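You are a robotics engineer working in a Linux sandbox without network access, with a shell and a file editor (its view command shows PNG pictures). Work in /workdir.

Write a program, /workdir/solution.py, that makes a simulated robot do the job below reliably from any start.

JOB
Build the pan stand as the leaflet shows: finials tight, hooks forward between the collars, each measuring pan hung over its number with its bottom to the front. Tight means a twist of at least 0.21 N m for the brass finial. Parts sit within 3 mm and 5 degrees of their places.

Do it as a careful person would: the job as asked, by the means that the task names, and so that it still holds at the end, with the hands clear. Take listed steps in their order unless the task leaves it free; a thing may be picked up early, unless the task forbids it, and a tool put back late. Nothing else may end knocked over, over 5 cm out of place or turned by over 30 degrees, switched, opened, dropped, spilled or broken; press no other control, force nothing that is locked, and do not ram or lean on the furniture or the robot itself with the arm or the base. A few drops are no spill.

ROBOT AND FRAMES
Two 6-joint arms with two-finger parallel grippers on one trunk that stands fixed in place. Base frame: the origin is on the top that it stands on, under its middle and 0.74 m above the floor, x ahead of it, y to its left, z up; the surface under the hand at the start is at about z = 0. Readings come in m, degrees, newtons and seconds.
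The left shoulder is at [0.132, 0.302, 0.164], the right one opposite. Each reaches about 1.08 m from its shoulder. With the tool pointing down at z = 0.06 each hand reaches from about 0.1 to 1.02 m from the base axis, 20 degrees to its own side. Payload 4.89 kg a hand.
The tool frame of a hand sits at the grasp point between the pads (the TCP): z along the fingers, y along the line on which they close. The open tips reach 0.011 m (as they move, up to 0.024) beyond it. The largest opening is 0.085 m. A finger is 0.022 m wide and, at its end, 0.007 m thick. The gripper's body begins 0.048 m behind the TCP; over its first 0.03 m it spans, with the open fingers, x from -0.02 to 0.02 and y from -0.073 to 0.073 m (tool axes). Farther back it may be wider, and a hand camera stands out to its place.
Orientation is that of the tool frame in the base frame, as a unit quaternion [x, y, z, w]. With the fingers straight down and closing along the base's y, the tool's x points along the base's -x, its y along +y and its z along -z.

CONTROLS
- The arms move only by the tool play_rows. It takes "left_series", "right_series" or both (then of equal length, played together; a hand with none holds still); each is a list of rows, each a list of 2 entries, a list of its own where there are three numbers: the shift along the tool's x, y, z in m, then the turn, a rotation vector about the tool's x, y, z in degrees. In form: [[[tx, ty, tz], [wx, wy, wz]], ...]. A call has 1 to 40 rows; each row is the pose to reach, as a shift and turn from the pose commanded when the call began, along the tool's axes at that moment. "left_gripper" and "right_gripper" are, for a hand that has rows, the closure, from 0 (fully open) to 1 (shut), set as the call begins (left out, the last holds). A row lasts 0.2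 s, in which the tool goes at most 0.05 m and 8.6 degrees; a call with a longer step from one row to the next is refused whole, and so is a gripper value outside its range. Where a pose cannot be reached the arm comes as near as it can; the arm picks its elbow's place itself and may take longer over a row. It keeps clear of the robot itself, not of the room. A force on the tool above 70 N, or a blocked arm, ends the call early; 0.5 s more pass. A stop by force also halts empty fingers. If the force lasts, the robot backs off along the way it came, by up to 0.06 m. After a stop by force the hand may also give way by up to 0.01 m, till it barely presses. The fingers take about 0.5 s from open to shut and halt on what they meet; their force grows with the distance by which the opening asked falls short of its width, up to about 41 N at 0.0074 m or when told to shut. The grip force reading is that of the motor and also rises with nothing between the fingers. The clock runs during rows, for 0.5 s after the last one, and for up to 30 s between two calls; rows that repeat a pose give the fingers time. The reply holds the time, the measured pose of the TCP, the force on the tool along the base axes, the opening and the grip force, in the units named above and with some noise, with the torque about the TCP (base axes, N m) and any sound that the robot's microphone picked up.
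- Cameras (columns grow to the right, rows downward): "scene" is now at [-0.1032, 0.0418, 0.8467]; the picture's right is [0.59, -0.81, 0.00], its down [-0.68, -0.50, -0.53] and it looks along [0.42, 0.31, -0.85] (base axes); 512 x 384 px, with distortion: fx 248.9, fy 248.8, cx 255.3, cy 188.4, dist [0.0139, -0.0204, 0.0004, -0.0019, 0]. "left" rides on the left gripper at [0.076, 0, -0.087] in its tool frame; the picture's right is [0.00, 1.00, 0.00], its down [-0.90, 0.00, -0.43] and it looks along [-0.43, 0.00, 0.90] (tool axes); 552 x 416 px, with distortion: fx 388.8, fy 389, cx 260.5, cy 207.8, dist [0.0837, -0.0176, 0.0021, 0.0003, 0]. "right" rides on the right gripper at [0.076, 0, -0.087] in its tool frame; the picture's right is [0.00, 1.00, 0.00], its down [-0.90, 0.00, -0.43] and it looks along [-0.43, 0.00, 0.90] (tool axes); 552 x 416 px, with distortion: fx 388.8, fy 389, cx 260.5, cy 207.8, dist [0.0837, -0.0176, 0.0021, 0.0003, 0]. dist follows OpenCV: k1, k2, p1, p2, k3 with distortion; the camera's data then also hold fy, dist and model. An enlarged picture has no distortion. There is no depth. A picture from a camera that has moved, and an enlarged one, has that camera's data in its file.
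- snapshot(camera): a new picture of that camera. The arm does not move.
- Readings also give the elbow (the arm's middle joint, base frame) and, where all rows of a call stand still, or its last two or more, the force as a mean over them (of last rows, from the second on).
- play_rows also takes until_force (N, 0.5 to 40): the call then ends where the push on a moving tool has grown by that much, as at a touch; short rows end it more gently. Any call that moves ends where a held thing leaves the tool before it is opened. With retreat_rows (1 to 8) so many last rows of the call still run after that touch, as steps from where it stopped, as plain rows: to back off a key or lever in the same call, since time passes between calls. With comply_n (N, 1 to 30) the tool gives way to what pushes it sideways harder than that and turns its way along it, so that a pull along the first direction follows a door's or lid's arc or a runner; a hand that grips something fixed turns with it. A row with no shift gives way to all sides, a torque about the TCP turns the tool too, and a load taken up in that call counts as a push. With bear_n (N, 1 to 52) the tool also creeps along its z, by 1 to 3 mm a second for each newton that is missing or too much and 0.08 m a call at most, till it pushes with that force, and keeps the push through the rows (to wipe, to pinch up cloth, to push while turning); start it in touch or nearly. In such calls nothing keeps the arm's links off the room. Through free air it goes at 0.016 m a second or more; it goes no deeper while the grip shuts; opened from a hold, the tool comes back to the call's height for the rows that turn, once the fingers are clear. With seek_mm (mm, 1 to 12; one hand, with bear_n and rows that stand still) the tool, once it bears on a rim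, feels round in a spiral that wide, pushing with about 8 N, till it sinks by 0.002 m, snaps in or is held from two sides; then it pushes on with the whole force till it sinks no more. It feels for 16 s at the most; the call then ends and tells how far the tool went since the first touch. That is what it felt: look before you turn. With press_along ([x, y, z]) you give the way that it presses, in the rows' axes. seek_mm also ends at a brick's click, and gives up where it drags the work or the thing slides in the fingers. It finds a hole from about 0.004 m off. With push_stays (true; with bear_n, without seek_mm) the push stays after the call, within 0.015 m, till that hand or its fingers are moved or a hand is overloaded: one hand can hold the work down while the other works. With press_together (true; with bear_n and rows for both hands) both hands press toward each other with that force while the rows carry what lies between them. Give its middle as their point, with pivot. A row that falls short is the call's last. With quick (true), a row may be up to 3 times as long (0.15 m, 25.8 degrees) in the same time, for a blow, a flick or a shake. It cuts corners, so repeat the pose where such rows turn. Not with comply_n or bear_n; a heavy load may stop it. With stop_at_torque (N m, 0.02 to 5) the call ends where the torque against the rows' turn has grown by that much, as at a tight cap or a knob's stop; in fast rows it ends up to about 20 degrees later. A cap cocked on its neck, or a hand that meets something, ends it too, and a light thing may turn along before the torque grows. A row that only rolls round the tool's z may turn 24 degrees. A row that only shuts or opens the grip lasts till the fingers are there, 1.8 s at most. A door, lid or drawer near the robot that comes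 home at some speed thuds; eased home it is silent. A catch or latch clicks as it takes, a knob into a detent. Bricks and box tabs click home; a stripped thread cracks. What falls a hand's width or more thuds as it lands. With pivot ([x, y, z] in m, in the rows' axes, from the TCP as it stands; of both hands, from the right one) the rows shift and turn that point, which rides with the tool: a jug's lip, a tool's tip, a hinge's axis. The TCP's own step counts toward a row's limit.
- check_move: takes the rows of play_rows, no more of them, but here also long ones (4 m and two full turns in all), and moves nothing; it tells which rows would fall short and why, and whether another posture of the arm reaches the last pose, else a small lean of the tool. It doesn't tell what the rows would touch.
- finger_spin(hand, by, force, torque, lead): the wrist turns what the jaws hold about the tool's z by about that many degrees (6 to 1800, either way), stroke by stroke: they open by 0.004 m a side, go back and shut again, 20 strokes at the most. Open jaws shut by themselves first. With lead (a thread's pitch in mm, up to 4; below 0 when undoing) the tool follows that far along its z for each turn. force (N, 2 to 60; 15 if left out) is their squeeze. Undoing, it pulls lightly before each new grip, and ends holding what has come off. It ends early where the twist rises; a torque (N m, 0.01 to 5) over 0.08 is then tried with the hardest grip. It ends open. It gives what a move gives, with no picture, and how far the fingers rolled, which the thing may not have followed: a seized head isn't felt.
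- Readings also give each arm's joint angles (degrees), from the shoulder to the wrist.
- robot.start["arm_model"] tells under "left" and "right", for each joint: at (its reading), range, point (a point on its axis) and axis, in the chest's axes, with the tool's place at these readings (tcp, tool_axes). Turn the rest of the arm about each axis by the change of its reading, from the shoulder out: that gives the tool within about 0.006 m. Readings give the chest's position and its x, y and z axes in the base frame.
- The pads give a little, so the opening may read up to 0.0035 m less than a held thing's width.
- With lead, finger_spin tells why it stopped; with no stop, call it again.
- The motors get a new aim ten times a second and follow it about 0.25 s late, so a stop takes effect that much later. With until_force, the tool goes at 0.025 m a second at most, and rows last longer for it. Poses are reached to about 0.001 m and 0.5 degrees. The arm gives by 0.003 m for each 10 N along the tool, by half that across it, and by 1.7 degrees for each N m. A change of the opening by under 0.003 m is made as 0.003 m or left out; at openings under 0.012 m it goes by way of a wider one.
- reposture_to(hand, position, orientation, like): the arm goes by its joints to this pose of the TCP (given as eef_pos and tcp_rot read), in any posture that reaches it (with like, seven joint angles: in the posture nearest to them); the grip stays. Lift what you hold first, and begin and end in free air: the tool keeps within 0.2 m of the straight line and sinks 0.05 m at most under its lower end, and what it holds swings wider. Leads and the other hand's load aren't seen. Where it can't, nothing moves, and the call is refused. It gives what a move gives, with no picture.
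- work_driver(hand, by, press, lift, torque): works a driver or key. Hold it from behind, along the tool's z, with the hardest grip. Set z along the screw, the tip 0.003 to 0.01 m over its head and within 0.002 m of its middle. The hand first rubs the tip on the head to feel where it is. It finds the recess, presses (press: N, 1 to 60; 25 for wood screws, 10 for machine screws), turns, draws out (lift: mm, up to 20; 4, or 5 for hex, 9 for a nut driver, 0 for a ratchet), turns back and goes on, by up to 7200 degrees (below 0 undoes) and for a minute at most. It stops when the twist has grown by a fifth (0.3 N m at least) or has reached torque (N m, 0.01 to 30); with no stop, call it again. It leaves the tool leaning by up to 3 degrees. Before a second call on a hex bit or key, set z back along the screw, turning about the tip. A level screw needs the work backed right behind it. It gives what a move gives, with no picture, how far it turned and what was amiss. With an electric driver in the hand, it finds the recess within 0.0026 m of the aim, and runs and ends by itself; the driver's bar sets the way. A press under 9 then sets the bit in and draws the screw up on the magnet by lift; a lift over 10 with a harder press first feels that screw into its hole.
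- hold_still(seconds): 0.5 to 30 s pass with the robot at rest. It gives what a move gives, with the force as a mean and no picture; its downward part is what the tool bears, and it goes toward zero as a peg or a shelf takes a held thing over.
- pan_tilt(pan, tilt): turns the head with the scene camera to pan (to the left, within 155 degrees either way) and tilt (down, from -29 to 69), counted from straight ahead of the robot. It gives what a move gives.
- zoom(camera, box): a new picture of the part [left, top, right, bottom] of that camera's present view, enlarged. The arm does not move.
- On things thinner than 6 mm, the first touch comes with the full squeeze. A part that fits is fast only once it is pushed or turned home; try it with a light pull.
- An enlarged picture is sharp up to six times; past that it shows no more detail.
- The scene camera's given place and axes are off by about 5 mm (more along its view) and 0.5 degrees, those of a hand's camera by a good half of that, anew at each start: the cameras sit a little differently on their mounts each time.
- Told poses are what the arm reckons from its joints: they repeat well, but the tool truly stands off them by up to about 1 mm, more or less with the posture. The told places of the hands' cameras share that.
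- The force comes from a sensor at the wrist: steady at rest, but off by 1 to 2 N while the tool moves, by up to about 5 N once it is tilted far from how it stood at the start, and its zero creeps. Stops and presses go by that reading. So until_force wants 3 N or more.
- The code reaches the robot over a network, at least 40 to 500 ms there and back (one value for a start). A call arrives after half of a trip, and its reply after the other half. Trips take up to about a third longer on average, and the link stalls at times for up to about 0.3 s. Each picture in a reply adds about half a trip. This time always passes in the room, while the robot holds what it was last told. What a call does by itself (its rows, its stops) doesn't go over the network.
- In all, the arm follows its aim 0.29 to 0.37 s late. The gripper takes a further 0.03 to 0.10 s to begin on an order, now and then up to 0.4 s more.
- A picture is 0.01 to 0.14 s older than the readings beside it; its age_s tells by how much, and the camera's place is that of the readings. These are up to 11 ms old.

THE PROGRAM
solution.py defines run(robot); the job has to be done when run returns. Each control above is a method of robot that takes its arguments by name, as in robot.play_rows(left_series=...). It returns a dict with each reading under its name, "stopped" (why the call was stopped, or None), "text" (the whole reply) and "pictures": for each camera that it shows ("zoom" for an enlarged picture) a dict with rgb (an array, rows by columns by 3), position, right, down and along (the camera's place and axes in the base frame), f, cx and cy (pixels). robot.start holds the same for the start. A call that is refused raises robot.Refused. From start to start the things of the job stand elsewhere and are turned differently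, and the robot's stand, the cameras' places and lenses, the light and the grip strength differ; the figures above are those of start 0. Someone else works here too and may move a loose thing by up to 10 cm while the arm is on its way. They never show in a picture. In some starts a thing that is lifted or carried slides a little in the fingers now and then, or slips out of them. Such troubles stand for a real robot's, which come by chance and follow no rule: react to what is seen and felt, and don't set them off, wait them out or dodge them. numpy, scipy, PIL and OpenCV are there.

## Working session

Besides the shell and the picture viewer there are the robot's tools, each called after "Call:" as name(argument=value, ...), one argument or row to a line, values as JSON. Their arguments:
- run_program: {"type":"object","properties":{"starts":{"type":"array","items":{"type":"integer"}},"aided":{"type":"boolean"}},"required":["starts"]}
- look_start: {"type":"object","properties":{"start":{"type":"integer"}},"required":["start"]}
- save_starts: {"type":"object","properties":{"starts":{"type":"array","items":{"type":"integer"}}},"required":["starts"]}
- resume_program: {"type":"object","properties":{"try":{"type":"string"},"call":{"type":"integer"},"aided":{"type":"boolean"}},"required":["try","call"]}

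Start 0 reads:
clock: 0.0
left_eef_pos: [0.4536, 0.5036, 0.2768]
left_tcp_rot: [0.001, 1.0, 0.0, 0.0]
left_wrist_force: [0.0, 0.0, 0.0]
left_torque: [0.0, 0.0, 0.0]
left_opening: 0.0853
left_grip_force: 0.1
left_joint angles: [-31.5, -14.8, 0.0, 113.0, 98.2, 90.0, -31.5]
left_elbow: [-0.0289, 0.357, 0.5748]
right_eef_pos: [0.4651, 0.0925, 0.3357]
right_tcp_rot: [0.0, 1.0, 0.0, 0.0]
right_wrist_force: [0.0, 0.0, 0.0]
right_torque: [0.0, 0.0, 0.0]
right_opening: 0.0853
right_grip_force: 0.0
right_joint angles: [39.8, 20.4, 0.0, 67.3, 87.7, 90.0, 39.8]
right_elbow: [0.1689, -0.32, 0.5619]
chest position: [0.0, 0.0, 0.164]
chest axes: [[1.0, -0.0002, 0.0], [0.0002, 1.0, 0.0], [0.0, 0.0, 1.0]]
head pan, tilt: [36.4, 58.2]
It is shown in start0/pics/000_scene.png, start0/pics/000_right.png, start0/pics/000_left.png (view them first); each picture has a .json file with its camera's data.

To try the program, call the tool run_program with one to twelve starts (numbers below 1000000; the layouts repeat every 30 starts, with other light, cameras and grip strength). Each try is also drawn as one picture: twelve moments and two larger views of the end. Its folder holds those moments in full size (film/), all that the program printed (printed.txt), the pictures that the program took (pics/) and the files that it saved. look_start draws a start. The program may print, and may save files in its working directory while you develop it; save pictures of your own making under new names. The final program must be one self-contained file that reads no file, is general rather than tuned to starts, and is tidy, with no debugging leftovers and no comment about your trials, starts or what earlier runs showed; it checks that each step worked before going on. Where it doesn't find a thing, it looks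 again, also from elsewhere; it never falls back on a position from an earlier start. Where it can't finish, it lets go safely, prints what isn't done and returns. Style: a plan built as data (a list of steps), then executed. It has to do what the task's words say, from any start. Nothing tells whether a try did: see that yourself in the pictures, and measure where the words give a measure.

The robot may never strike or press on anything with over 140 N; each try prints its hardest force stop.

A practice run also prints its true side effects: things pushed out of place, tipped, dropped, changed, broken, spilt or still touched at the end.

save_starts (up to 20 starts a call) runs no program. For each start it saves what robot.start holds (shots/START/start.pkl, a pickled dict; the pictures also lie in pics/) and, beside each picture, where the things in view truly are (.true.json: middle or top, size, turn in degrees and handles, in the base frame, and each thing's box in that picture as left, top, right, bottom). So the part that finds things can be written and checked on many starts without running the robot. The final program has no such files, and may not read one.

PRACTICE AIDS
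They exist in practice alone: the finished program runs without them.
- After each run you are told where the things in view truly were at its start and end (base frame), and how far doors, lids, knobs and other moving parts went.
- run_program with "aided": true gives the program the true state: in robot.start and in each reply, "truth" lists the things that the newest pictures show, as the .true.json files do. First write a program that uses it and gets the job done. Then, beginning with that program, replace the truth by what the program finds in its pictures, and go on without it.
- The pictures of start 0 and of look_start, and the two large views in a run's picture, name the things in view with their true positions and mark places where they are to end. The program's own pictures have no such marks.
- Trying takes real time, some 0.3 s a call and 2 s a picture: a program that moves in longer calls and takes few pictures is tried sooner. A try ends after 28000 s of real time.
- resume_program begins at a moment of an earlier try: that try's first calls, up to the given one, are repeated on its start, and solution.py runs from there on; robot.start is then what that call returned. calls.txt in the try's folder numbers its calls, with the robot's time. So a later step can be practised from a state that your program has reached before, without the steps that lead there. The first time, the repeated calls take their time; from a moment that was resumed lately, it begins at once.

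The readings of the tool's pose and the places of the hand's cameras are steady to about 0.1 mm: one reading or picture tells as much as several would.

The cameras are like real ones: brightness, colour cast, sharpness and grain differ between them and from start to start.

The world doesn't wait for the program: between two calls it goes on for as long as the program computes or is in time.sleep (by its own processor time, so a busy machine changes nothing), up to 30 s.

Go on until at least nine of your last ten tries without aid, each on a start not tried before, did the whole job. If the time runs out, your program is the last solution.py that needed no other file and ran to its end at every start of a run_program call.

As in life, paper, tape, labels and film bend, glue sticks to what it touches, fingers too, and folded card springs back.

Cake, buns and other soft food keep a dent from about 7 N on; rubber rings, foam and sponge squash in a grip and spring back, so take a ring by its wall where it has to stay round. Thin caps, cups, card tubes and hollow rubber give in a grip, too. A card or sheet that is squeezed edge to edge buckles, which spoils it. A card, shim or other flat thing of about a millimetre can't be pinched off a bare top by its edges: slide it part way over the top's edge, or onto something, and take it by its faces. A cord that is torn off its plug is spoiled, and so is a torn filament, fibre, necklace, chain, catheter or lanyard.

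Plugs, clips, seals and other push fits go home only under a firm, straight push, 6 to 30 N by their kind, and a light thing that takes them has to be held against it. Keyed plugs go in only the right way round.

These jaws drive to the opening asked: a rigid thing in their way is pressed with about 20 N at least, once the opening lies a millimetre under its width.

```bash
cd /workdir; ls -laR . | head -50; cat start0/pics/*.json; nproc; free -g; python3 -V
```

```text
.:
total 16
drwxr-xr-x  4 agent agent 4096 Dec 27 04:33 .
drwxr-xr-x 22 root  root  4096 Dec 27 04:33 ..
drwxr-xr-x  2 agent agent 4096 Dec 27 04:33 pics
drwxr-xr-x  3 agent agent 4096 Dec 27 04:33 start0

./pics:
total 8
drwxr-xr-x 2 agent agent 4096 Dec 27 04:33 .
drwxr-xr-x 4 agent agent 4096 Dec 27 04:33 ..

./start0:
total 12
drwxr-xr-x 3 agent agent 4096 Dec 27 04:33 .
drwxr-xr-x 4 agent agent 4096 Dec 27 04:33 ..
drwxr-xr-x 2 agent agent 4096 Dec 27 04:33 pics

./start0/pics:
total 836
drwxr-xr-x 2 agent agent   4096 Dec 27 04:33 .
drwxr-xr-x 3 agent agent   4096 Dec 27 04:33 ..
-rw-r--r-- 1 agent agent    275 Jan  1  1970 000_left.json
-rw-r--r-- 1 agent agent 231351 Jan  1  1970 000_left.png
-rw-r--r-- 1 agent agent    275 Jan  1  1970 000_right.json
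-rw-r--r-- 1 agent agent 326281 Jan  1  1970 000_right.png
-rw-r--r-- 1 agent agent    278 Jan  1  1970 000_scene.json
-rw-r--r-- 1 agent agent 273920 Jan  1  1970 000_scene.png
{"position": [0.3765, 0.5019, 0.3651], "right": [-0.0001, 1.0, -0.0002], "down": [0.9028, 0.0003, 0.4302], "along": [0.4302, -0.0002, -0.9028], "f": 388.8, "cx": 260.5, "cy": 207.8, "fy": 389.0, "dist": [0.0837, -0.0176, 0.0021, 0.0003, 0], "model": "radial", "age_s": 0.037}{"position": [0.3896, 0.0921, 0.4232], "right": [-0.0009, 1.0, -0.0011], "down": [0.9028, 0.0013, 0.4299], "along": [0.4299, -0.0007, -0.9028], "f": 388.8, "cx": 260.5, "cy": 207.8, "fy": 389.0, "dist": [0.0837, -0.0176, 0.0021, 0.0003, 0], "model": "radial", "age_s": 0.043}{"position": [-0.1032, 0.0418, 0.8467], "right": [0.5926, -0.8055, 0.0], "down": [-0.6843, -0.5035, -0.5275], "along": [0.4249, 0.3126, -0.8496], "f": 248.9, "cx": 255.3, "cy": 188.4, "fy": 248.8, "dist": [0.0139, -0.0204, 0.0004, -0.0019, 0], "model": "radial", "age_s": 0.033}2
               total        used        free      shared  buff/cache   available
Mem:               3           0           3           0           0           3
Swap:              0           0           0
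Python 3.13.15
```

View /workdir/start0/pics/000_scene.png

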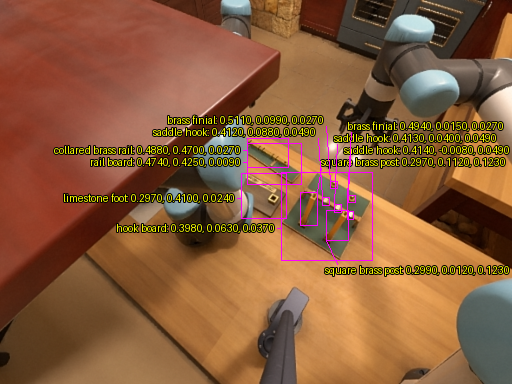

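View /workdir/start0/pics/000_right.png

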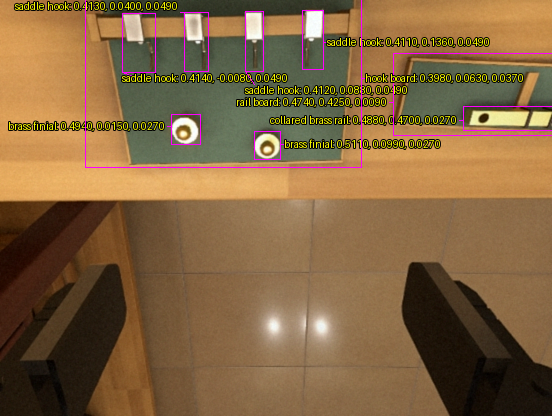

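View /workdir/start0/pics/000_left.png

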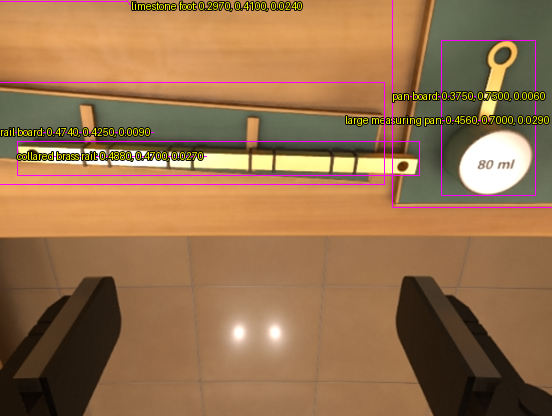

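Call:
save_starts(
  starts=[0,1,2,3,4,5,6,7,8,9,10,11,12,13,14,15,16,17,18,19],
)

```text
shots/0: start.pkl, pics/000_scene.true.json, pics/000_right.true.json, pics/000_left.true.json
shots/1: start.pkl, pics/000_scene.true.json, pics/000_right.true.json, pics/000_left.true.json
shots/2: start.pkl, pics/000_scene.true.json, pics/000_right.true.json, pics/000_left.true.json
shots/3: start.pkl, pics/000_scene.true.json, pics/000_right.true.json, pics/000_left.true.json
shots/4: start.pkl, pics/000_scene.true.json, pics/000_right.true.json, pics/000_left.true.json
shots/5: start.pkl, pics/000_scene.true.json, pics/000_right.true.json, pics/000_left.true.json
shots/6: start.pkl, pics/000_scene.true.json, pics/000_right.true.json, pics/000_left.true.json
shots/7: start.pkl, pics/000_scene.true.json, pics/000_right.true.json, pics/000_left.true.json
shots/8: start.pkl, pics/000_scene.true.json, pics/000_right.true.json, pics/000_left.true.json
shots/9: start.pkl, pics/000_scene.true.json, pics/000_right.true.json, pics/000_left.true.json
shots/10: start.pkl, pics/000_scene.true.json, pics/000_right.true.json, pics/000_left.true.json
shots/11: start.pkl, pics/000_scene.true.json, pics/000_right.true.json, pics/000_left.true.json
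shots/12: start.pkl, pics/000_scene.true.json, pics/000_right.true.json, pics/000_left.true.json
shots/13: start.pkl, pics/000_scene.true.json, pics/000_right.true.json, pics/000_left.true.json
shots/14: start.pkl, pics/000_scene.true.json, pics/000_right.true.json, pics/000_left.true.json
shots/15: start.pkl, pics/000_scene.true.json, pics/000_right.true.json, pics/000_left.true.json
shots/16: start.pkl, pics/000_scene.true.json, pics/000_right.true.json, pics/000_left.true.json
shots/17: start.pkl, pics/000_scene.true.json, pics/000_right.true.json, pics/000_left.true.json
shots/18: start.pkl, pics/000_scene.true.json, pics/000_right.true.json, pics/000_left.true.json
shots/19: start.pkl, pics/000_scene.true.json, pics/000_right.true.json, pics/000_left.true.json
```

Call:
look_start(
  start=1,
)

```text
clock: 0.0
left_eef_pos: [0.3934, 0.5675, 0.2871]
left_tcp_rot: [0.0, 1.0, 0.001, 0.001]
left_wrist_force: [0.0, 0.0, 0.0]
left_torque: [0.0, 0.0, 0.0]
left_opening: 0.0853
left_grip_force: 0.1
left_joint angles: [-45.4, -21.0, 0.0, 115.7, 94.8, 90.0, -45.4]
left_elbow: [-0.0421, 0.3058, 0.5611]
right_eef_pos: [0.4744, 0.0205, 0.3219]
right_tcp_rot: [0.0, 1.0, 0.0, 0.0]
right_wrist_force: [0.0, 0.0, 0.0]
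right_torque: [0.0, 0.0, 0.0]
right_opening: 0.0853
right_grip_force: 0.0
right_joint angles: [33.9, 13.3, 0.0, 78.7, 92.0, 90.0, 34.0]
right_elbow: [0.137, -0.36, 0.5779]
chest position: [0.0, -0.0, 0.1639]
chest axes: [[1.0, -0.0002, 0.0], [0.0002, 1.0, 0.0], [0.0, 0.0, 1.0]]
head pan, tilt: [28.7, 55.8]
pictures: runs/002_start1/pics/000_scene.png, runs/002_start1/pics/000_right.png, runs/002_start1/pics/000_left.png
```

```bash
cd /workdir; ls shots/0 shots/0/pics; for f in shots/0/pics/*.true.json; do echo $f; cat $f; echo; done; python3 -c "
import pickle
d=pickle.load(open('shots/0/start.pkl','rb'))
for k,v in d.items():
    if k=='pictures':
        for c,p in v.items(): print(c,{a:(b if a!='rgb' else b.shape) for a,b in p.items()})
    else: print(k,':',v)
"
```

```text
shots/0:
pics
start.pkl

shots/0/pics:
000_left.json
000_left.png
000_left.true.json
000_right.json
000_right.png
000_right.true.json
000_scene.json
000_scene.png
000_scene.true.json
shots/0/pics/000_left.true.json
{"time_s": 0.0, "things": [{"name": "limestone foot", "centre": [0.297, 0.41, 0.024], "size": [0.37, 0.12, 0.047], "yaw": 93.0, "tilt": 0, "foot_top_z": [0.0, 0.047], "box": [-37, -16, 127, 1]}, {"name": "square brass post", "centre": [0.299, 0.012, 0.123], "size": [0.016, 0.016, 0.222], "yaw": 91.0, "tilt": 0, "foot_top_z": [0.012, 0.234]}, {"name": "square brass post", "centre": [0.297, 0.112, 0.123], "size": [0.016, 0.016, 0.222], "yaw": 91.0, "tilt": 0, "foot_top_z": [0.012, 0.234]}, {"name": "collared brass rail", "centre": [0.488, 0.47, 0.027], "size": [0.344, 0.018, 0.018], "yaw": -92.0, "tilt": 0, "foot_top_z": [0.018, 0.036], "box": [17, 141, 419, 175]}, {"name": "saddle hook", "centre": [0.414, -0.008, 0.049], "size": [0.014, 0.049, 0.053], "yaw": 91.0, "tilt": 0, "foot_top_z":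 [0.022, 0.075]}, {"name": "saddle hook", "centre": [0.413, 0.04, 0.049], "size": [0.014, 0.049, 0.053], "yaw": 91.0, "tilt": 0, "foot_top_z": [0.022, 0.075]}, {"name": "saddle hook", "centre": [0.412, 0.088, 0.049], "size": [0.014, 0.049, 0.053], "yaw": 91.0, "tilt": 0, "foot_top_z": [0.022, 0.075]}, {"name": "saddle hook", "centre": [0.411, 0.136, 0.049], "size": [0.014, 0.049, 0.053], "yaw": 91.0, "tilt": 0, "foot_top_z": [0.022, 0.075]}, {"name": "large measuring pan", "centre": [0.456, 0.7, 0.029], "size": [0.058, 0.122, 0.034], "yaw": -90.0, "tilt": 180, "foot_top_z": [0.012, 0.047], "box": [441, 40, 535, 195]}, {"name": "brass finial", "centre": [0.494, 0.015, 0.027], "size": [0.028, 0.027, 0.03], "yaw": 91.0, "tilt": 0, "foot_top_z": [0.012, 0.042]}, {"name": "brass finial", "centre": [0.511, 0.099, 0.027], "size": [0.028, 0.027, 0.03], "yaw": 2.0, "tilt": 0, "foot_top_z": [0.012, 0.042]}, {"name": "rail board", "centre": [0.474, 0.425, 0.009], "size": [0.376, 0.066, 0.018], "yaw": 86.0, "tilt": 0, "foot_top_z": [0.0, 0.018], "box": [-34, 82, 384, 184]}, {"name": "hook board", "centre": [0.398, 0.063, 0.037], "size": [0.236, 0.276, 0.073], "yaw": 91.0, "tilt": 0, "foot_top_z": [0.0, 0.073]}, {"name": "pan board", "centre": [0.375, 0.75, 0.006], "size": [0.226, 0.336, 0.012], "yaw": 90.0, "tilt": 0, "foot_top_z": [0.0, 0.012], "box": [392, -17, 558, 207]}]}
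shots/0/pics/000_right.true.json
{"time_s": 0.0, "things": [{"name": "limestone foot", "centre": [0.297, 0.41, 0.024], "size": [0.37, 0.12, 0.047], "yaw": 93.0, "tilt": 0, "foot_top_z": [0.0, 0.047]}, {"name": "square brass post", "centre": [0.299, 0.012, 0.123], "size": [0.016, 0.016, 0.222], "yaw": 91.0, "tilt": 0, "foot_top_z": [0.012, 0.234]}, {"name": "square brass post", "centre": [0.297, 0.112, 0.123], "size": [0.016, 0.016, 0.222], "yaw": 91.0, "tilt": 0, "foot_top_z": [0.012, 0.234]}, {"name": "collared brass rail", "centre": [0.488, 0.47, 0.027], "size": [0.344, 0.018, 0.018], "yaw": -92.0, "tilt": 0, "foot_top_z": [0.018, 0.036], "box": [463, 106, 555, 130]}, {"name": "saddle hook", "centre": [0.414, -0.008, 0.049], "size": [0.014, 0.049, 0.053], "yaw": 91.0, "tilt": 0, "foot_top_z": [0.022, 0.075], "box": [122, 13, 155, 72]}, {"name": "saddle hook", "centre": [0.413, 0.04, 0.049], "size": [0.014, 0.049, 0.053], "yaw": 91.0, "tilt": 0, "foot_top_z": [0.022, 0.075], "box": [184, 12, 208, 71]}, {"name": "saddle hook", "centre": [0.412, 0.088, 0.049], "size": [0.014, 0.049, 0.053], "yaw": 91.0, "tilt": 0, "foot_top_z": [0.022, 0.075], "box": [245, 11, 263, 71]}, {"name": "saddle hook", "centre": [0.411, 0.136, 0.049], "size": [0.014, 0.049, 0.053], "yaw": 91.0, "tilt": 0, "foot_top_z": [0.022, 0.075], "box": [302, 10, 323, 69]}, {"name": "large measuring pan", "centre": [0.456, 0.7, 0.029], "size": [0.058, 0.122, 0.034], "yaw": -90.0, "tilt": 180, "foot_top_z": [0.012, 0.047]}, {"name": "brass finial", "centre": [0.494, 0.015, 0.027], "size": [0.028, 0.027, 0.03], "yaw": 91.0, "tilt": 0, "foot_top_z": [0.012, 0.042], "box": [171, 114, 200, 144]}, {"name": "brass finial", "centre": [0.511, 0.099, 0.027], "size": [0.028, 0.027, 0.03], "yaw": 2.0, "tilt": 0, "foot_top_z":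 [0.012, 0.042], "box": [254, 131, 280, 159]}, {"name": "rail board", "centre": [0.474, 0.425, 0.009], "size": [0.376, 0.066, 0.018], "yaw": 86.0, "tilt": 0, "foot_top_z": [0.0, 0.018], "box": [393, 53, 556, 135]}, {"name": "hook board", "centre": [0.398, 0.063, 0.037], "size": [0.236, 0.276, 0.073], "yaw": 91.0, "tilt": 0, "foot_top_z": [0.0, 0.073], "box": [85, -12, 361, 167]}, {"name": "pan board", "centre": [0.375, 0.75, 0.006], "size": [0.226, 0.336, 0.012], "yaw": 90.0, "tilt": 0, "foot_top_z": [0.0, 0.012]}]}
shots/0/pics/000_scene.true.json
{"time_s": 0.0, "things": [{"name": "limestone foot", "centre": [0.297, 0.41, 0.024], "size": [0.37, 0.12, 0.047], "yaw": 93.0, "tilt": 0, "foot_top_z": [0.0, 0.047], "box": [241, 173, 286, 218]}, {"name": "square brass post", "centre": [0.299, 0.012, 0.123], "size": [0.016, 0.016, 0.222], "yaw": 91.0, "tilt": 0, "foot_top_z": [0.012, 0.234], "box": [326, 210, 348, 240]}, {"name": "square brass post", "centre": [0.297, 0.112, 0.123], "size": [0.016, 0.016, 0.222], "yaw": 91.0, "tilt": 0, "foot_top_z": [0.012, 0.234], "box": [300, 192, 317, 225]}, {"name": "collared brass rail", "centre": [0.488, 0.47, 0.027], "size": [0.344, 0.018, 0.018], "yaw": -92.0, "tilt": 0, "foot_top_z": [0.018, 0.036], "box": [247, 138, 288, 167]}, {"name": "saddle hook", "centre": [0.414, -0.008, 0.049], "size": [0.014, 0.049, 0.053], "yaw": 91.0, "tilt": 0, "foot_top_z": [0.022, 0.075], "box": [347, 211, 353, 219]}, {"name": "saddle hook", "centre": [0.413, 0.04, 0.049], "size": [0.014, 0.049, 0.053], "yaw": 91.0, "tilt": 0, "foot_top_z": [0.022, 0.075], "box": [334, 204, 341, 212]}, {"name": "saddle hook", "centre": [0.412, 0.088, 0.049], "size": [0.014, 0.049, 0.053], "yaw": 91.0, "tilt": 0, "foot_top_z": [0.022, 0.075], "box": [322, 197, 329, 205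]}, {"name": "saddle hook", "centre": [0.411, 0.136, 0.049], "size": [0.014, 0.049, 0.053], "yaw": 91.0, "tilt": 0, "foot_top_z": [0.022, 0.075]}, {"name": "large measuring pan", "centre": [0.456, 0.7, 0.029], "size": [0.058, 0.122, 0.034], "yaw": -90.0, "tilt": 180, "foot_top_z": [0.012, 0.047]}, {"name": "brass finial", "centre": [0.494, 0.015, 0.027], "size": [0.028, 0.027, 0.03], "yaw": 91.0, "tilt": 0, "foot_top_z": [0.012, 0.042], "box": [347, 195, 355, 202]}, {"name": "brass finial", "centre": [0.511, 0.099, 0.027], "size": [0.028, 0.027, 0.03], "yaw": 2.0, "tilt": 0, "foot_top_z": [0.012, 0.042], "box": [330, 181, 337, 188]}, {"name": "rail board", "centre": [0.474, 0.425, 0.009], "size": [0.376, 0.066, 0.018], "yaw": 86.0, "tilt": 0, "foot_top_z": [0.0, 0.018], "box": [247, 143, 301, 184]}, {"name": "hook board", "centre": [0.398, 0.063, 0.037], "size": [0.236, 0.276, 0.073], "yaw": 91.0, "tilt": 0, "foot_top_z": [0.0, 0.073], "box": [281, 172, 372, 260]}, {"name": "pan board", "centre": [0.375, 0.75, 0.006], "size": [0.226, 0.336, 0.012], "yaw": 90.0, "tilt": 0, "foot_top_z": [0.0, 0.012]}]}
stopped : None
text : clock: 0.0
left_eef_pos: [0.4536, 0.5036, 0.2768]
left_tcp_rot: [0.001, 1.0, 0.0, 0.0]
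left_wrist_force: [0.0, 0.0, 0.0]
left_torque: [0.0, 0.0, 0.0]
left_opening: 0.0853
left_grip_force: 0.1
left_joint angles: [-31.5, -14.8, 0.0, 113.0, 98.2, 90.0, -31.5]
left_elbow: [-0.0289, 0.357, 0.5748]
right_eef_pos: [0.4651, 0.0925, 0.3357]
right_tcp_rot: [0.0, 1.0, 0.0, 0.0]
right_wrist_force: [0.0, 0.0, 0.0]
right_torque: [0.0, 0.0, 0.0]
right_opening: 0.0853
right_grip_force: 0.0
right_joint angles: [39.8, 20.4, 0.0, 67.3, 87.7, 90.0, 39.8]
right_elbow: [0.1689, -0.32, 0.5619]
chest position: [0.0, 0.0, 0.164]
chest axes: [[1.0, -0.0002, 0.0], [0.0002, 1.0, 0.0], [0.0, 0.0, 1.0]]
head pan, tilt: [36.4, 58.2]
clock : 0.0
left_eef_pos : [0.4536, 0.5036, 0.2768]
left_tcp_rot : [0.001, 1.0, 0.0, 0.0]
left_wrist_force : [0.0, 0.0, 0.0]
left_torque : [0.0, 0.0, 0.0]
left_opening : 0.0853
left_grip_force : 0.1
left_joint angles : [-31.5, -14.8, 0.0, 113.0, 98.2, 90.0, -31.5]
left_elbow : [-0.0289, 0.357, 0.5748]
right_eef_pos : [0.4651, 0.0925, 0.3357]
right_tcp_rot : [0.0, 1.0, 0.0, 0.0]
right_wrist_force : [0.0, 0.0, 0.0]
right_torque : [0.0, 0.0, 0.0]
right_opening : 0.0853
right_grip_force : 0.0
right_joint angles : [39.8, 20.4, 0.0, 67.3, 87.7, 90.0, 39.8]
right_elbow : [0.1689, -0.32, 0.5619]
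chest position : [0.0, 0.0, 0.164]
chest axes : [[1.0, -0.0002, 0.0], [0.0002, 1.0, 0.0], [0.0, 0.0, 1.0]]
head pan, tilt : [36.4, 58.2]
scene {'position': array([-0.1032,  0.0418,  0.8467]), 'right': array([ 0.5926, -0.8055,  0.    ]), 'down': array([-0.6843, -0.5035, -0.5275]), 'along': array([ 0.4249,  0.3126, -0.8496]), 'f': 248.9, 'cx': 255.3, 'cy': 188.4, 'fy': 248.8, 'dist': array([ 0.0139, -0.0204,  0.0004, -0.0019,  0.    ]), 'model': 'radial', 'age_s': 0.033, 'rgb': (384, 512, 3)}
right {'position': array([0.3896, 0.0921, 0.4232]), 'right': array([-9.0e-04,  1.0e+00, -1.1e-03]), 'down': array([0.9028, 0.0013, 0.4299]), 'along': array([ 4.299e-01, -7.000e-04, -9.028e-01]), 'f': 388.8, 'cx': 260.5, 'cy': 207.8, 'fy': 389.0, 'dist': array([ 0.0837, -0.0176,  0.0021,  0.0003,  0.    ]), 'model': 'radial', 'age_s': 0.043, 'rgb': (416, 552, 3)}
left {'position': array([0.3765, 0.5019, 0.3651]), 'right': array([-1.e-04,  1.e+00, -2.e-04]), 'down': array([9.028e-01, 3.000e-04, 4.302e-01]), 'along': array([ 4.302e-01, -2.000e-04, -9.028e-01]), 'f': 388.8, 'cx': 260.5, 'cy': 207.8, 'fy': 389.0, 'dist': array([ 0.0837, -0.0176,  0.0021,  0.0003,  0.    ]), 'model': 'radial', 'age_s': 0.037, 'rgb': (416, 552, 3)}
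arm_model : {'left': {'at': [-31.45, -14.82, 0.0, 113.05, 98.25, 90.03, -31.5], 'range': [[-170.0, 170.0], [-95.0, 112.0], [0.0, 0.0], [2.0, 164.0], [-66.0, 273.0], [-170.0, 170.0], [-175.0, 175.0]], 'point': [[0.06, 0.42, 0.0], [0.132, 0.3023, 0.0], [0.132, 0.3023, 0.0], [-0.0291, 0.3573, 0.4109], [0.3019, 0.5598, 0.3548], [0.3682, 0.4514, 0.3548], [0.4535, 0.5036, 0.2548]], 'axis': [[0.0, 0.0, -1.0], [-0.5218, 0.8531, 0.0], [0.0, 0.0, 0.0], [-0.5218, 0.8531, 0.0], [0.5218, -0.8531, 0.0], [0.8531, 0.5218, 0.0003], [-0.0001, -0.0006, 1.0]], 'slides': [False, False, False, False, False, False, False], 'tcp': [0.4535, 0.5037, 0.1128], 'tool_axes': [[-1.0, 0.0008, -0.0001], [0.0008, 1.0, 0.0006], [0.0001, 0.0006, -1.0]]}, 'right': {'at': [39.83, 20.4, 0.0, 67.31, 87.68, 90.0, 39.84], 'range': [[-170.0, 170.0], [-95.0, 112.0], [0.0, 0.0], [2.0, 164.0], [-66.0, 273.0], [-170.0, 170.0], [-175.0, 175.0]], 'point': [[0.06, -0.42, 0.0], [-0.0284, -0.314, 0.0], [-0.0284, -0.314, 0.0], [0.1693, -0.3198, 0.3984], [0.4701, -0.0689, 0.4141], [0.3887, 0.0287, 0.4141], [0.4655, 0.0927, 0.314]], 'axis': [[0.0, 0.0, 1.0], [-0.6405, 0.7679, 0.0], [0.0, 0.0, 0.0], [-0.6405, 0.7679, 0.0], [0.6405, -0.7679, 0.0], [-0.7679, -0.6405, 0.0004], [-0.0003, -0.0002, -1.0]], 'slides': [False, False, False, False, False, False, False], 'tcp': [0.4654, 0.0927, 0.172], 'tool_axes': [[-1.0, 0.0002, 0.0003], [0.0002, 1.0, -0.0002], [-0.0003, -0.0002, -1.0]]}}
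```

View /workdir/runs/002_start1/pics/000_scene.png

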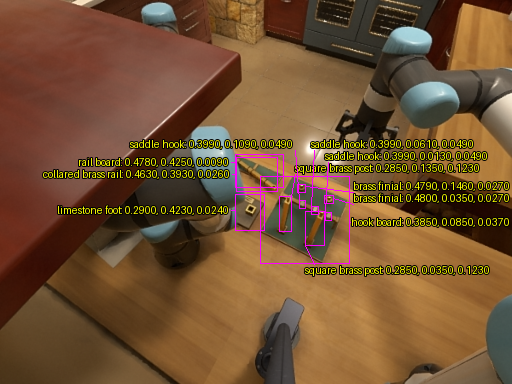

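```bash
cd /workdir; cat > /tmp/m.py <<'E'
import pickle,json,numpy as np
from PIL import Image
for s in range(20):
    d=pickle.load(open(f'shots/{s}/start.pkl','rb'))
    t=json.load(open(f'shots/{s}/pics/000_scene.true.json'))
    print('==',s,d['left_eef_pos'],d['right_eef_pos'],d['head pan, tilt'],d['chest position'], d['pictures']['scene']['position'])
    for th in t['things']: print('   ',th['name'],th['centre'],th['size'],th['yaw'],th['tilt'])
ims=[pickle.load(open(f'shots/{s}/start.pkl','rb'))['pictures'] for s in range(20)]
Image.fromarray(np.vstack([np.hstack([ims[r*4+c]['scene']['rgb'] for c in range(4)]) for r in range(5)])).save('/tmp/scenes.png')
Image.fromarray(np.vstack([np.hstack([ims[r*4+c]['left']['rgb'] for c in range(4)]) for r in range(5)])).save('/tmp/lefts.png')
Image.fromarray(np.vstack([np.hstack([ims[r*4+c]['right']['rgb'] for c in range(4)]) for r in range(5)])).save('/tmp/rights.png')
E
python3 /tmp/m.py | head -150
```

```text
== 0 [0.4536, 0.5036, 0.2768] [0.4651, 0.0925, 0.3357] [36.4, 58.2] [0.0, 0.0, 0.164] [-0.1032  0.0418  0.8467]
    limestone foot [0.297, 0.41, 0.024] [0.37, 0.12, 0.047] 93.0 0
    square brass post [0.299, 0.012, 0.123] [0.016, 0.016, 0.222] 91.0 0
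    square brass post [0.297, 0.112, 0.123] [0.016, 0.016, 0.222] 91.0 0
    collared brass rail [0.488, 0.47, 0.027] [0.344, 0.018, 0.018] -92.0 0
    saddle hook [0.414, -0.008, 0.049] [0.014, 0.049, 0.053] 91.0 0
    saddle hook [0.413, 0.04, 0.049] [0.014, 0.049, 0.053] 91.0 0
    saddle hook [0.412, 0.088, 0.049] [0.014, 0.049, 0.053] 91.0 0
    saddle hook [0.411, 0.136, 0.049] [0.014, 0.049, 0.053] 91.0 0
    large measuring pan [0.456, 0.7, 0.029] [0.058, 0.122, 0.034] -90.0 180
    brass finial [0.494, 0.015, 0.027] [0.028, 0.027, 0.03] 91.0 0
    brass finial [0.511, 0.099, 0.027] [0.028, 0.027, 0.03] 2.0 0
    rail board [0.474, 0.425, 0.009] [0.376, 0.066, 0.018] 86.0 0
    hook board [0.398, 0.063, 0.037] [0.236, 0.276, 0.073] 91.0 0
    pan board [0.375, 0.75, 0.006] [0.226, 0.336, 0.012] 90.0 0
== 1 [0.3934, 0.5675, 0.2871] [0.4744, 0.0205, 0.3219] [28.7, 55.8] [0.0, -0.0, 0.1639] [-0.0958  0.0352  0.8496]
    limestone foot [0.29, 0.423, 0.024] [0.37, 0.12, 0.047] 90.0 0
    square brass post [0.285, 0.035, 0.123] [0.016, 0.016, 0.222] 90.0 0
    square brass post [0.285, 0.135, 0.123] [0.016, 0.016, 0.222] 90.0 0
    collared brass rail [0.463, 0.393, 0.026] [0.344, 0.018, 0.018] 76.0 1
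    saddle hook [0.399, 0.013, 0.049] [0.014, 0.049, 0.053] 90.0 0
    saddle hook [0.399, 0.061, 0.049] [0.014, 0.049, 0.053] 90.0 0
    saddle hook [0.399, 0.109, 0.049] [0.014, 0.049, 0.053] 90.0 0
    saddle hook [0.399, 0.157, 0.049] [0.014, 0.049, 0.053] 90.0 0
    tiny measuring pan [0.298, 0.7, 0.024] [0.04, 0.104, 0.024] -90.0 180
    small measuring pan [0.456, 0.8, 0.026] [0.046, 0.109, 0.028] -90.0 180
    medium measuring pan [0.298, 0.8, 0.028] [0.052, 0.115, 0.033] -90.0 180
    large measuring pan [0.456, 0.7, 0.029] [0.058, 0.122, 0.034] -90.0 180
    brass finial [0.48, 0.035, 0.027] [0.028, 0.027, 0.03] 90.0 0
    brass finial [0.479, 0.146, 0.027] [0.028, 0.027, 0.03] -44.0 0
    rail board [0.478, 0.425, 0.009] [0.376, 0.066, 0.018] 90.0 0
    hook board [0.385, 0.085, 0.037] [0.236, 0.276, 0.073] 90.0 0
== 2 [0.3505, 0.8945, 0.3179] [0.4665, 0.0933, 0.3363] [36.2, 51.2] [0.0001, -0.0, 0.1639] [-0.097   0.0461  0.8558]
    limestone foot [0.281, 0.524, 0.024] [0.37, 0.12, 0.047] 97.0 0
    square brass post [0.287, 0.134, 0.123] [0.016, 0.016, 0.222] 90.0 0
    square brass post [0.286, 0.234, 0.123] [0.016, 0.016, 0.222] 90.0 0
    collared brass rail [0.47, 0.52, 0.025] [0.344, 0.018, 0.018] 90.0 0
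    saddle hook [0.401, 0.112, 0.049] [0.014, 0.049, 0.053] 90.0 0
    saddle hook [0.401, 0.16, 0.049] [0.014, 0.049, 0.053] 90.0 0
    saddle hook [0.401, 0.208, 0.049] [0.014, 0.049, 0.053] 90.0 0
    saddle hook [0.4, 0.256, 0.049] [0.014, 0.049, 0.053] 90.0 0
    tiny measuring pan [0.298, 0.8, 0.024] [0.04, 0.104, 0.024] -90.0 180
    small measuring pan [0.456, 0.9, 0.026] [0.046, 0.109, 0.028] -90.0 180
    medium measuring pan [0.298, 0.9, 0.028] [0.052, 0.115, 0.033] -90.0 180
    large measuring pan [0.456, 0.8, 0.029] [0.058, 0.122, 0.034] -90.0 180
    brass finial [0.493, 0.146, 0.027] [0.028, 0.027, 0.03] 14.0 0
    brass finial [0.481, 0.235, 0.027] [0.028, 0.027, 0.03] 90.0 0
    pan board [0.375, 0.85, 0.006] [0.226, 0.336, 0.012] 90.0 0
    hook board [0.386, 0.184, 0.037] [0.236, 0.276, 0.073] 90.0 0
== 3 [0.4273, 0.527, 0.3233] [0.6534, -0.282, 0.2719] [29.2, 55.3] [-0.0001, 0.0001, 0.1641] [-0.0956  0.036   0.8503]
    limestone foot [0.302, 0.508, 0.024] [0.37, 0.12, 0.047] 88.0 0
    square brass post [0.303, 0.116, 0.123] [0.016, 0.016, 0.222] 87.0 0
    square brass post [0.307, 0.216, 0.123] [0.016, 0.016, 0.222] 87.0 0
    collared brass rail [0.478, 0.487, 0.024] [0.344, 0.018, 0.018] 65.0 4
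    saddle hook [0.416, 0.089, 0.049] [0.014, 0.049, 0.053] 87.0 0
    saddle hook [0.42, 0.185, 0.049] [0.014, 0.049, 0.053] 87.0 0
    saddle hook [0.422, 0.233, 0.049] [0.014, 0.049, 0.053] 87.0 0
    small measuring pan [0.456, 0.9, 0.026] [0.046, 0.109, 0.028] -90.0 180
    medium measuring pan [0.298, 0.9, 0.028] [0.052, 0.115, 0.033] -90.0 180
    large measuring pan [0.456, 0.8, 0.029] [0.058, 0.122, 0.034] -90.0 180
    brass finial [0.497, 0.108, 0.027] [0.028, 0.027, 0.03] 87.0 0
    brass finial [0.482, 0.211, 0.027] [0.028, 0.027, 0.03] 87.0 0
    rail board [0.463, 0.519, 0.009] [0.376, 0.066, 0.018] 93.0 0
== 4 [0.382, 0.5121, 0.3091] [0.4655, 0.0919, 0.2871] [27.1, 60.4] [0.0, 0.0001, 0.1638] [-0.0996  0.031   0.844 ]
    limestone foot [0.299, 0.421, 0.024] [0.37, 0.12, 0.047] 91.0 0
    square brass post [0.292, 0.013, 0.123] [0.016, 0.016, 0.222] 90.0 0
    square brass post [0.292, 0.113, 0.123] [0.016, 0.016, 0.222] 90.0 0
    collared brass rail [0.446, 0.486, 0.025] [0.344, 0.018, 0.018] -103.0 2
    saddle hook [0.406, -0.009, 0.049] [0.014, 0.049, 0.053] 90.0 0
    saddle hook [0.407, 0.039, 0.049] [0.014, 0.049, 0.053] 90.0 0
    saddle hook [0.407, 0.087, 0.049] [0.014, 0.049, 0.053] 90.0 0
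    saddle hook [0.407, 0.135, 0.049] [0.014, 0.049, 0.053] 90.0 0
    tiny measuring pan [0.3, 0.705, 0.024] [0.04, 0.104, 0.024] -92.0 180
    small measuring pan [0.462, 0.798, 0.026] [0.046, 0.109, 0.028] -92.0 180
    large measuring pan [0.458, 0.699, 0.029] [0.058, 0.122, 0.034] -92.0 180
    brass finial [0.495, 0.031, 0.027] [0.028, 0.027, 0.03] 156.0 0
    brass finial [0.476, 0.125, 0.027] [0.028, 0.027, 0.03] 44.0 0
    hook board [0.392, 0.063, 0.037] [0.236, 0.276, 0.073] 90.0 0
    rail board [0.46, 0.418, 0.009] [0.376, 0.066, 0.018] 88.0 0
    pan board [0.379, 0.752, 0.006] [0.226, 0.336, 0.012] 88.0 0
== 5 [0.3963, 0.5526, 0.2943] [0.4719, 0.049, 0.2542] [49.7, 57.6] [-0.0001, 0.0001, 0.164] [-0.114   0.0543  0.8474]
    limestone foot [0.286, 0.417, 0.024] [0.37, 0.12, 0.047] 94.0 0
    square brass post [0.297, 0.023, 0.123] [0.016, 0.016, 0.222] 95.0 0
    square brass post [0.289, 0.122, 0.123] [0.016, 0.016, 0.222] 95.0 0
    collared brass rail [0.418, 0.451, 0.009] [0.344, 0.018, 0.018] 90.0 90
    saddle hook [0.413, 0.01, 0.049] [0.014, 0.049, 0.053] 95.0 0
    saddle hook [0.409, 0.058, 0.049] [0.014, 0.049, 0.053] 95.0 0
    saddle hook [0.405, 0.106, 0.049] [0.014, 0.049, 0.053] 95.0 0
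    saddle hook [0.401, 0.154, 0.049] [0.014, 0.049, 0.053] 95.0 0
    tiny measuring pan [0.298, 0.7, 0.024] [0.04, 0.104, 0.024] -90.0 180
    small measuring pan [0.456, 0.8, 0.026] [0.046, 0.109, 0.028] -90.0 180
    medium measuring pan [0.298, 0.8, 0.028] [0.052, 0.115, 0.033] -90.0 180
    large measuring pan [0.456, 0.7, 0.029] [0.058, 0.122, 0.034] -90.0 180
    brass finial [0.492, 0.039, 0.027] [0.028, 0.027, 0.03] 95.0 0
    brass finial [0.483, 0.138, 0.027] [0.028, 0.027, 0.03] 95.0 0
    hook board [0.393, 0.081, 0.037] [0.236, 0.276, 0.073] 95.0 0
    rail board [0.47, 0.42, 0.009] [0.376, 0.066, 0.018] 90.0 0
== 6 [0.3377, 0.5195, 0.2545] [0.4743, 0.0224, 0.3228] [47.7, 62.9] [0.0001, -0.0, 0.1641] [-0.1163  0.048   0.8412]
    limestone foot [0.298, 0.464, 0.024] [0.37, 0.12, 0.047] 92.0 0
    square brass post [0.298, 0.065, 0.123] [0.016, 0.016, 0.222] 95.0 0
    square brass post [0.29, 0.164, 0.123] [0.016, 0.016, 0.222] 95.0 0
    collared brass rail [0.452, 0.494, 0.024] [0.344, 0.018, 0.018] -102.0 4
    saddle hook [0.414, 0.052, 0.049] [0.014, 0.049, 0.053] 95.0 0
    saddle hook [0.41, 0.1, 0.049] [0.014, 0.049, 0.053] 95.0 0
    saddle hook [0.406, 0.147, 0.049] [0.014, 0.049, 0.053] 95.0 0
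    saddle hook [0.402, 0.195, 0.049] [0.014, 0.049, 0.053] 95.0 0
    tiny measuring pan [0.298, 0.75, 0.024] [0.04, 0.104, 0.024] -90.0 180
    small measuring pan [0.456, 0.85, 0.026] [0.046, 0.109, 0.028] -90.0 180
    large measuring pan [0.456, 0.75, 0.029] [0.058, 0.122, 0.034] -90.0 180
    brass finial [0.492, 0.08, 0.027] [0.028, 0.027, 0.03] 95.0 0
    brass finial [0.484, 0.18, 0.027] [0.028, 0.027, 0.03] 95.0 0
    rail board [0.474, 0.472, 0.009] [0.376, 0.066, 0.018] 91.0 0
    hook board [0.394, 0.122, 0.037] [0.236, 0.276, 0.073] 95.0 0
    pan board [0.375, 0.8, 0.006] [0.226, 0.336, 0.012] 90.0 0
== 7 [0.3511, 0.8913, 0.3107] [0.4722, 0.049, 0.2898] [31.4, 62.3] [-0.0, 0.0, 0.1641] [-0.104   0.0342  0.8417]
    limestone foot [0.215, 0.462, 0.024] [0.37, 0.12, 0.047] 92.0 0
    square brass post [0.263, 0.066, 0.123] [0.016, 0.016, 0.222] 88.0 0
    square brass post [0.267, 0.166, 0.123] [0.016, 0.016, 0.222] 88.0 0
    collared brass rail [0.425, 0.469, 0.025] [0.344, 0.018, 0.018] 84.0 0
    saddle hook [0.377, 0.04, 0.049] [0.014, 0.049, 0.053] 88.0 0
    saddle hook [0.378, 0.088, 0.049] [0.014, 0.049, 0.053] 88.0 0
    saddle hook [0.38, 0.136, 0.049] [0.014, 0.049, 0.053] 88.0 0
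    saddle hook [0.382, 0.184, 0.049] [0.014, 0.049, 0.053] 88.0 0
    tiny measuring pan [0.255, 0.742, 0.024] [0.04, 0.104, 0.024] -87.0 180
    small measuring pan [0.407, 0.851, 0.026] [0.046, 0.109, 0.028] -87.0 180
    medium measuring pan [0.25, 0.842, 0.028] [0.052, 0.115, 0.033] -87.0 180
    large measuring pan [0.413, 0.751, 0.029] [0.058, 0.122, 0.034] -87.0 180
    brass finial [0.458, 0.059, 0.027] [0.028, 0.027, 0.03] 88.0 0
    brass finial [0.462, 0.159, 0.027] [0.028, 0.027, 0.03] 88.0 0
    hook board [0.365, 0.112, 0.037] [0.236, 0.276, 0.073] 88.0 0
    pan board [0.329, 0.797, 0.006] [0.226, 0.336, 0.012] 93.0 0
== 8 [0.4866, 0.6445, 0.2576] [0.4744, 0.0212, 0.2764] [47.2, 49.9] [0.0001, -0.0001, 0.1638] [-0.1061  0.0582  0.8575]
    limestone foot [0.279, 0.408, 0.024] [0.37, 0.12, 0.047] 88.0 0
    square brass post [0.288, 0.012, 0.123] [0.016, 0.016, 0.222] 88.0 0
    square brass post [0.291, 0.112, 0.123] [0.016, 0.016, 0.222] 88.0 0
    collared brass rail [0.445, 0.446, 0.027] [0.344, 0.018, 0.018] 104.0 0
    saddle hook [0.401, -0.014, 0.049] [0.014, 0.049, 0.053] 88.0 0
    saddle hook [0.403, 0.034, 0.049] [0.014, 0.049, 0.053] 88.0 0
    saddle hook [0.404, 0.082, 0.049] [0.014, 0.049, 0.053] 88.0 0
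    saddle hook [0.406, 0.13, 0.049] [0.014, 0.049, 0.053] 88.0 0
    small measuring pan [0.456, 0.8, 0.026] [0.046, 0.109, 0.028] -90.0 180
    large measuring pan [0.456, 0.7, 0.029] [0.058, 0.122, 0.034] -90.0 180
    brass finial [0.483, 0.006, 0.027] [0.028, 0.027, 0.03] 88.0 0
    brass finial [0.486, 0.106, 0.027] [0.028, 0.027, 0.03] 88.0 0
    hook board [0.389, 0.059, 0.037] [0.236, 0.276, 0.073] 88.0 0
    pan board [0.375, 0.75, 0.006] [0.226, 0.336, 0.012] 90.0 0
    rail board [0.444, 0.419, 0.009] [0.376, 0.066, 0.018] 89.0 0
== 9 [0.3965, 0.5229, 0.3437] [0.4741, 0.0202, 0.2504] [35.2, 56.3] [0.0001, 0.0, 0.1641] [-0.1005  0.0419  0.849 ]
    limestone foot [0.299, 0.471, 0.024] [0.37, 0.12, 0.047] 93.0 0
    square brass post [0.309, 0.077, 0.123] [0.016, 0.016, 0.222] 84.0 0Traceback (most recent call last):
  File "/tmp/m.py", line 7, in <module>
    for th in t['things']: print('   ',th['name'],th['centre'],th['size'],th['yaw'],th['tilt'])
                                                               ~~^^^^^^^^
KeyError: 'size'
```

View /tmp/scenes.png

```text
The path /tmp/scenes.png does not exist. Please provide a valid path.
```

View /tmp/lefts.png

```text
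The path /tmp/lefts.png does not exist. Please provide a valid path.
```

```bash
cd /workdir; cat > /tmp/m.py <<'E'
import pickle,json,numpy as np
from PIL import Image
for s in range(9,20):
    d=pickle.load(open(f'shots/{s}/start.pkl','rb'))
    t=json.load(open(f'shots/{s}/pics/000_scene.true.json'))
    print('==',s,d['left_eef_pos'],d['right_eef_pos'],d['head pan, tilt'])
    for th in t['things']:
        if 'size' not in th: print('   ??',th); continue
        if 'hook'==th['name'][-4:] or 'post' in th['name'] or 'finial' in th['name']: continue
        if 'pan' in th['name'] and 'large' not in th['name']: continue
        print('   ',th['name'],th['centre'],th['yaw'],th['tilt'])
ims=[pickle.load(open(f'shots/{s}/start.pkl','rb'))['pictures'] for s in range(20)]
Image.fromarray(np.vstack([np.hstack([ims[r*4+c]['scene']['rgb'] for c in range(4)]) for r in range(5)])).save('/tmp/scenes.png')
Image.fromarray(np.vstack([np.hstack([ims[r*4+c]['left']['rgb'] for c in range(4)]) for r in range(5)])).save('/tmp/lefts.png')
Image.fromarray(np.vstack([np.hstack([ims[r*4+c]['right']['rgb'] for c in range(4)]) for r in range(5)])).save('/tmp/rights.png')
E
python3 /tmp/m.py | head -150
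```

```text
== 9 [0.3965, 0.5229, 0.3437] [0.4741, 0.0202, 0.2504] [35.2, 56.3]
    limestone foot [0.299, 0.471, 0.024] 93.0 0
    collared brass rail [0.481, 0.451, 0.027] 80.0 0
    large measuring pan [0.461, 0.756, 0.029] -90.0 180
    hook board [0.414, 0.116, 0.037] 84.0 0
    rail board [0.499, 0.476, 0.009] 83.0 0
== 10 [0.4618, 0.6566, 0.2741] [0.4741, 0.0199, 0.2581] [41.9, 54.9]
    limestone foot [0.293, 0.409, 0.024] 86.0 0
    collared brass rail [0.435, 0.485, 0.022] -83.0 1
    large measuring pan [0.456, 0.7, 0.029] -90.0 180
    hook board [0.385, 0.085, 0.037] 90.0 0
    rail board [0.47, 0.42, 0.009] 90.0 0
== 11 [0.2576, 0.3982, 0.2938] [0.4745, 0.0093, 0.2789] [48.2, 53.9]
    limestone foot [0.259, 0.57, 0.024] 91.0 0
    collared brass rail [0.454, 0.574, 0.02] 66.0 5
    large measuring pan [0.408, 0.854, 0.029] -93.0 180
    hook board [0.332, 0.222, 0.037] 85.0 0
    rail board [0.42, 0.57, 0.009] 90.0 0
== 12 [0.3505, 0.8908, 0.285] [0.6535, -0.2823, 0.272] [39.1, 53.9]
    limestone foot [0.288, 0.514, 0.024] 91.0 0
    collared brass rail [0.456, 0.572, 0.025] 71.0 7
    large measuring pan [0.456, 0.794, 0.029] -89.0 180
   ?? {'name': 'teal t-shirt', 'centre': [0.255, 1.148, 0.022], 'corners': [[0.371, 1.204, 0.005], [0.237, 1.259, 0.015], [0.16, 1.145, 0.016], [0.286, 1.042, 0.01]], 'top_z': 0.065, 'own_corners': [[0.232, 1.199, 0.003], [0.261, 1.144, 0.002], [0.193, 1.116, 0.001], [0.37, 1.192, 0.001]], 'lies_open': 0.22, 'neck': [0.29, 1.103, 0.002], 'box': [114, 117, 155, 145]}
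== 13 [0.3496, 0.9009, 0.3025] [0.4734, 0.0306, 0.3128] [54.4, 58.0]
    limestone foot [0.24, 0.562, 0.024] 89.0 0
    collared brass rail [0.428, 0.577, 0.025] -104.0 0
    large measuring pan [0.406, 0.85, 0.029] -90.0 180
    hook board [0.355, 0.227, 0.037] 92.0 0
== 14 [0.3501, 0.8974, 0.2729] [0.3844, 0.0542, 0.3032] [48.2, 60.6]
    limestone foot [0.273, 0.463, 0.024] 85.0 0
    collared brass rail [0.47, 0.433, 0.025] 60.0 10
    large measuring pan [0.462, 0.764, 0.029] -86.0 180
    hook board [0.394, 0.126, 0.037] 93.0 0
== 15 [0.3507, 0.8898, 0.2603] [0.4748, 0.006, 0.2805] [48.9, 50.7]
    limestone foot [0.267, 0.522, 0.024] 90.0 0
    collared brass rail [0.459, 0.517, 0.025] 95.0 0
    large measuring pan [0.46, 0.823, 0.029] -89.0 180
    hook board [0.383, 0.17, 0.037] 87.0 0
== 16 [0.463, 0.4999, 0.2971] [0.4738, 0.0168, 0.2513] [40.0, 51.4]
    collared brass rail [0.457, 0.572, 0.025] 85.0 0
    rail board [0.457, 0.572, 0.009] 85.0 0
    hook board [0.336, 0.23, 0.037] 87.0 0
== 17 [0.3505, 0.8951, 0.3231] [0.4665, 0.0863, 0.3093] [34.0, 47.0]
    limestone foot [0.287, 0.462, 0.024] 94.0 0
    collared brass rail [0.532, 0.468, 0.009] 88.0 90
    large measuring pan [0.457, 0.765, 0.029] -89.0 180
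    hook board [0.391, 0.132, 0.037] 93.0 0
== 18 [0.3499, 0.8987, 0.2467] [0.4745, 0.0161, 0.3179] [40.8, 56.6]
    limestone foot [0.244, 0.57, 0.024] 92.0 0
    collared brass rail [0.433, 0.626, 0.024] 122.0 6
    large measuring pan [0.407, 0.873, 0.029] -90.0 180
    hook board [0.361, 0.226, 0.037] 82.0 0
== 19 [0.5112, 0.5927, 0.3279] [0.3857, 0.0415, 0.3393] [45.6, 50.6]
    limestone foot [0.289, 0.414, 0.024] 82.0 0
    collared brass rail [0.497, 0.412, 0.025] 84.0 0
    large measuring pan [0.465, 0.709, 0.029] -85.0 180
    hook board [0.385, 0.085, 0.037] 90.0 0
    rail board [0.497, 0.412, 0.009] 84.0 0
```

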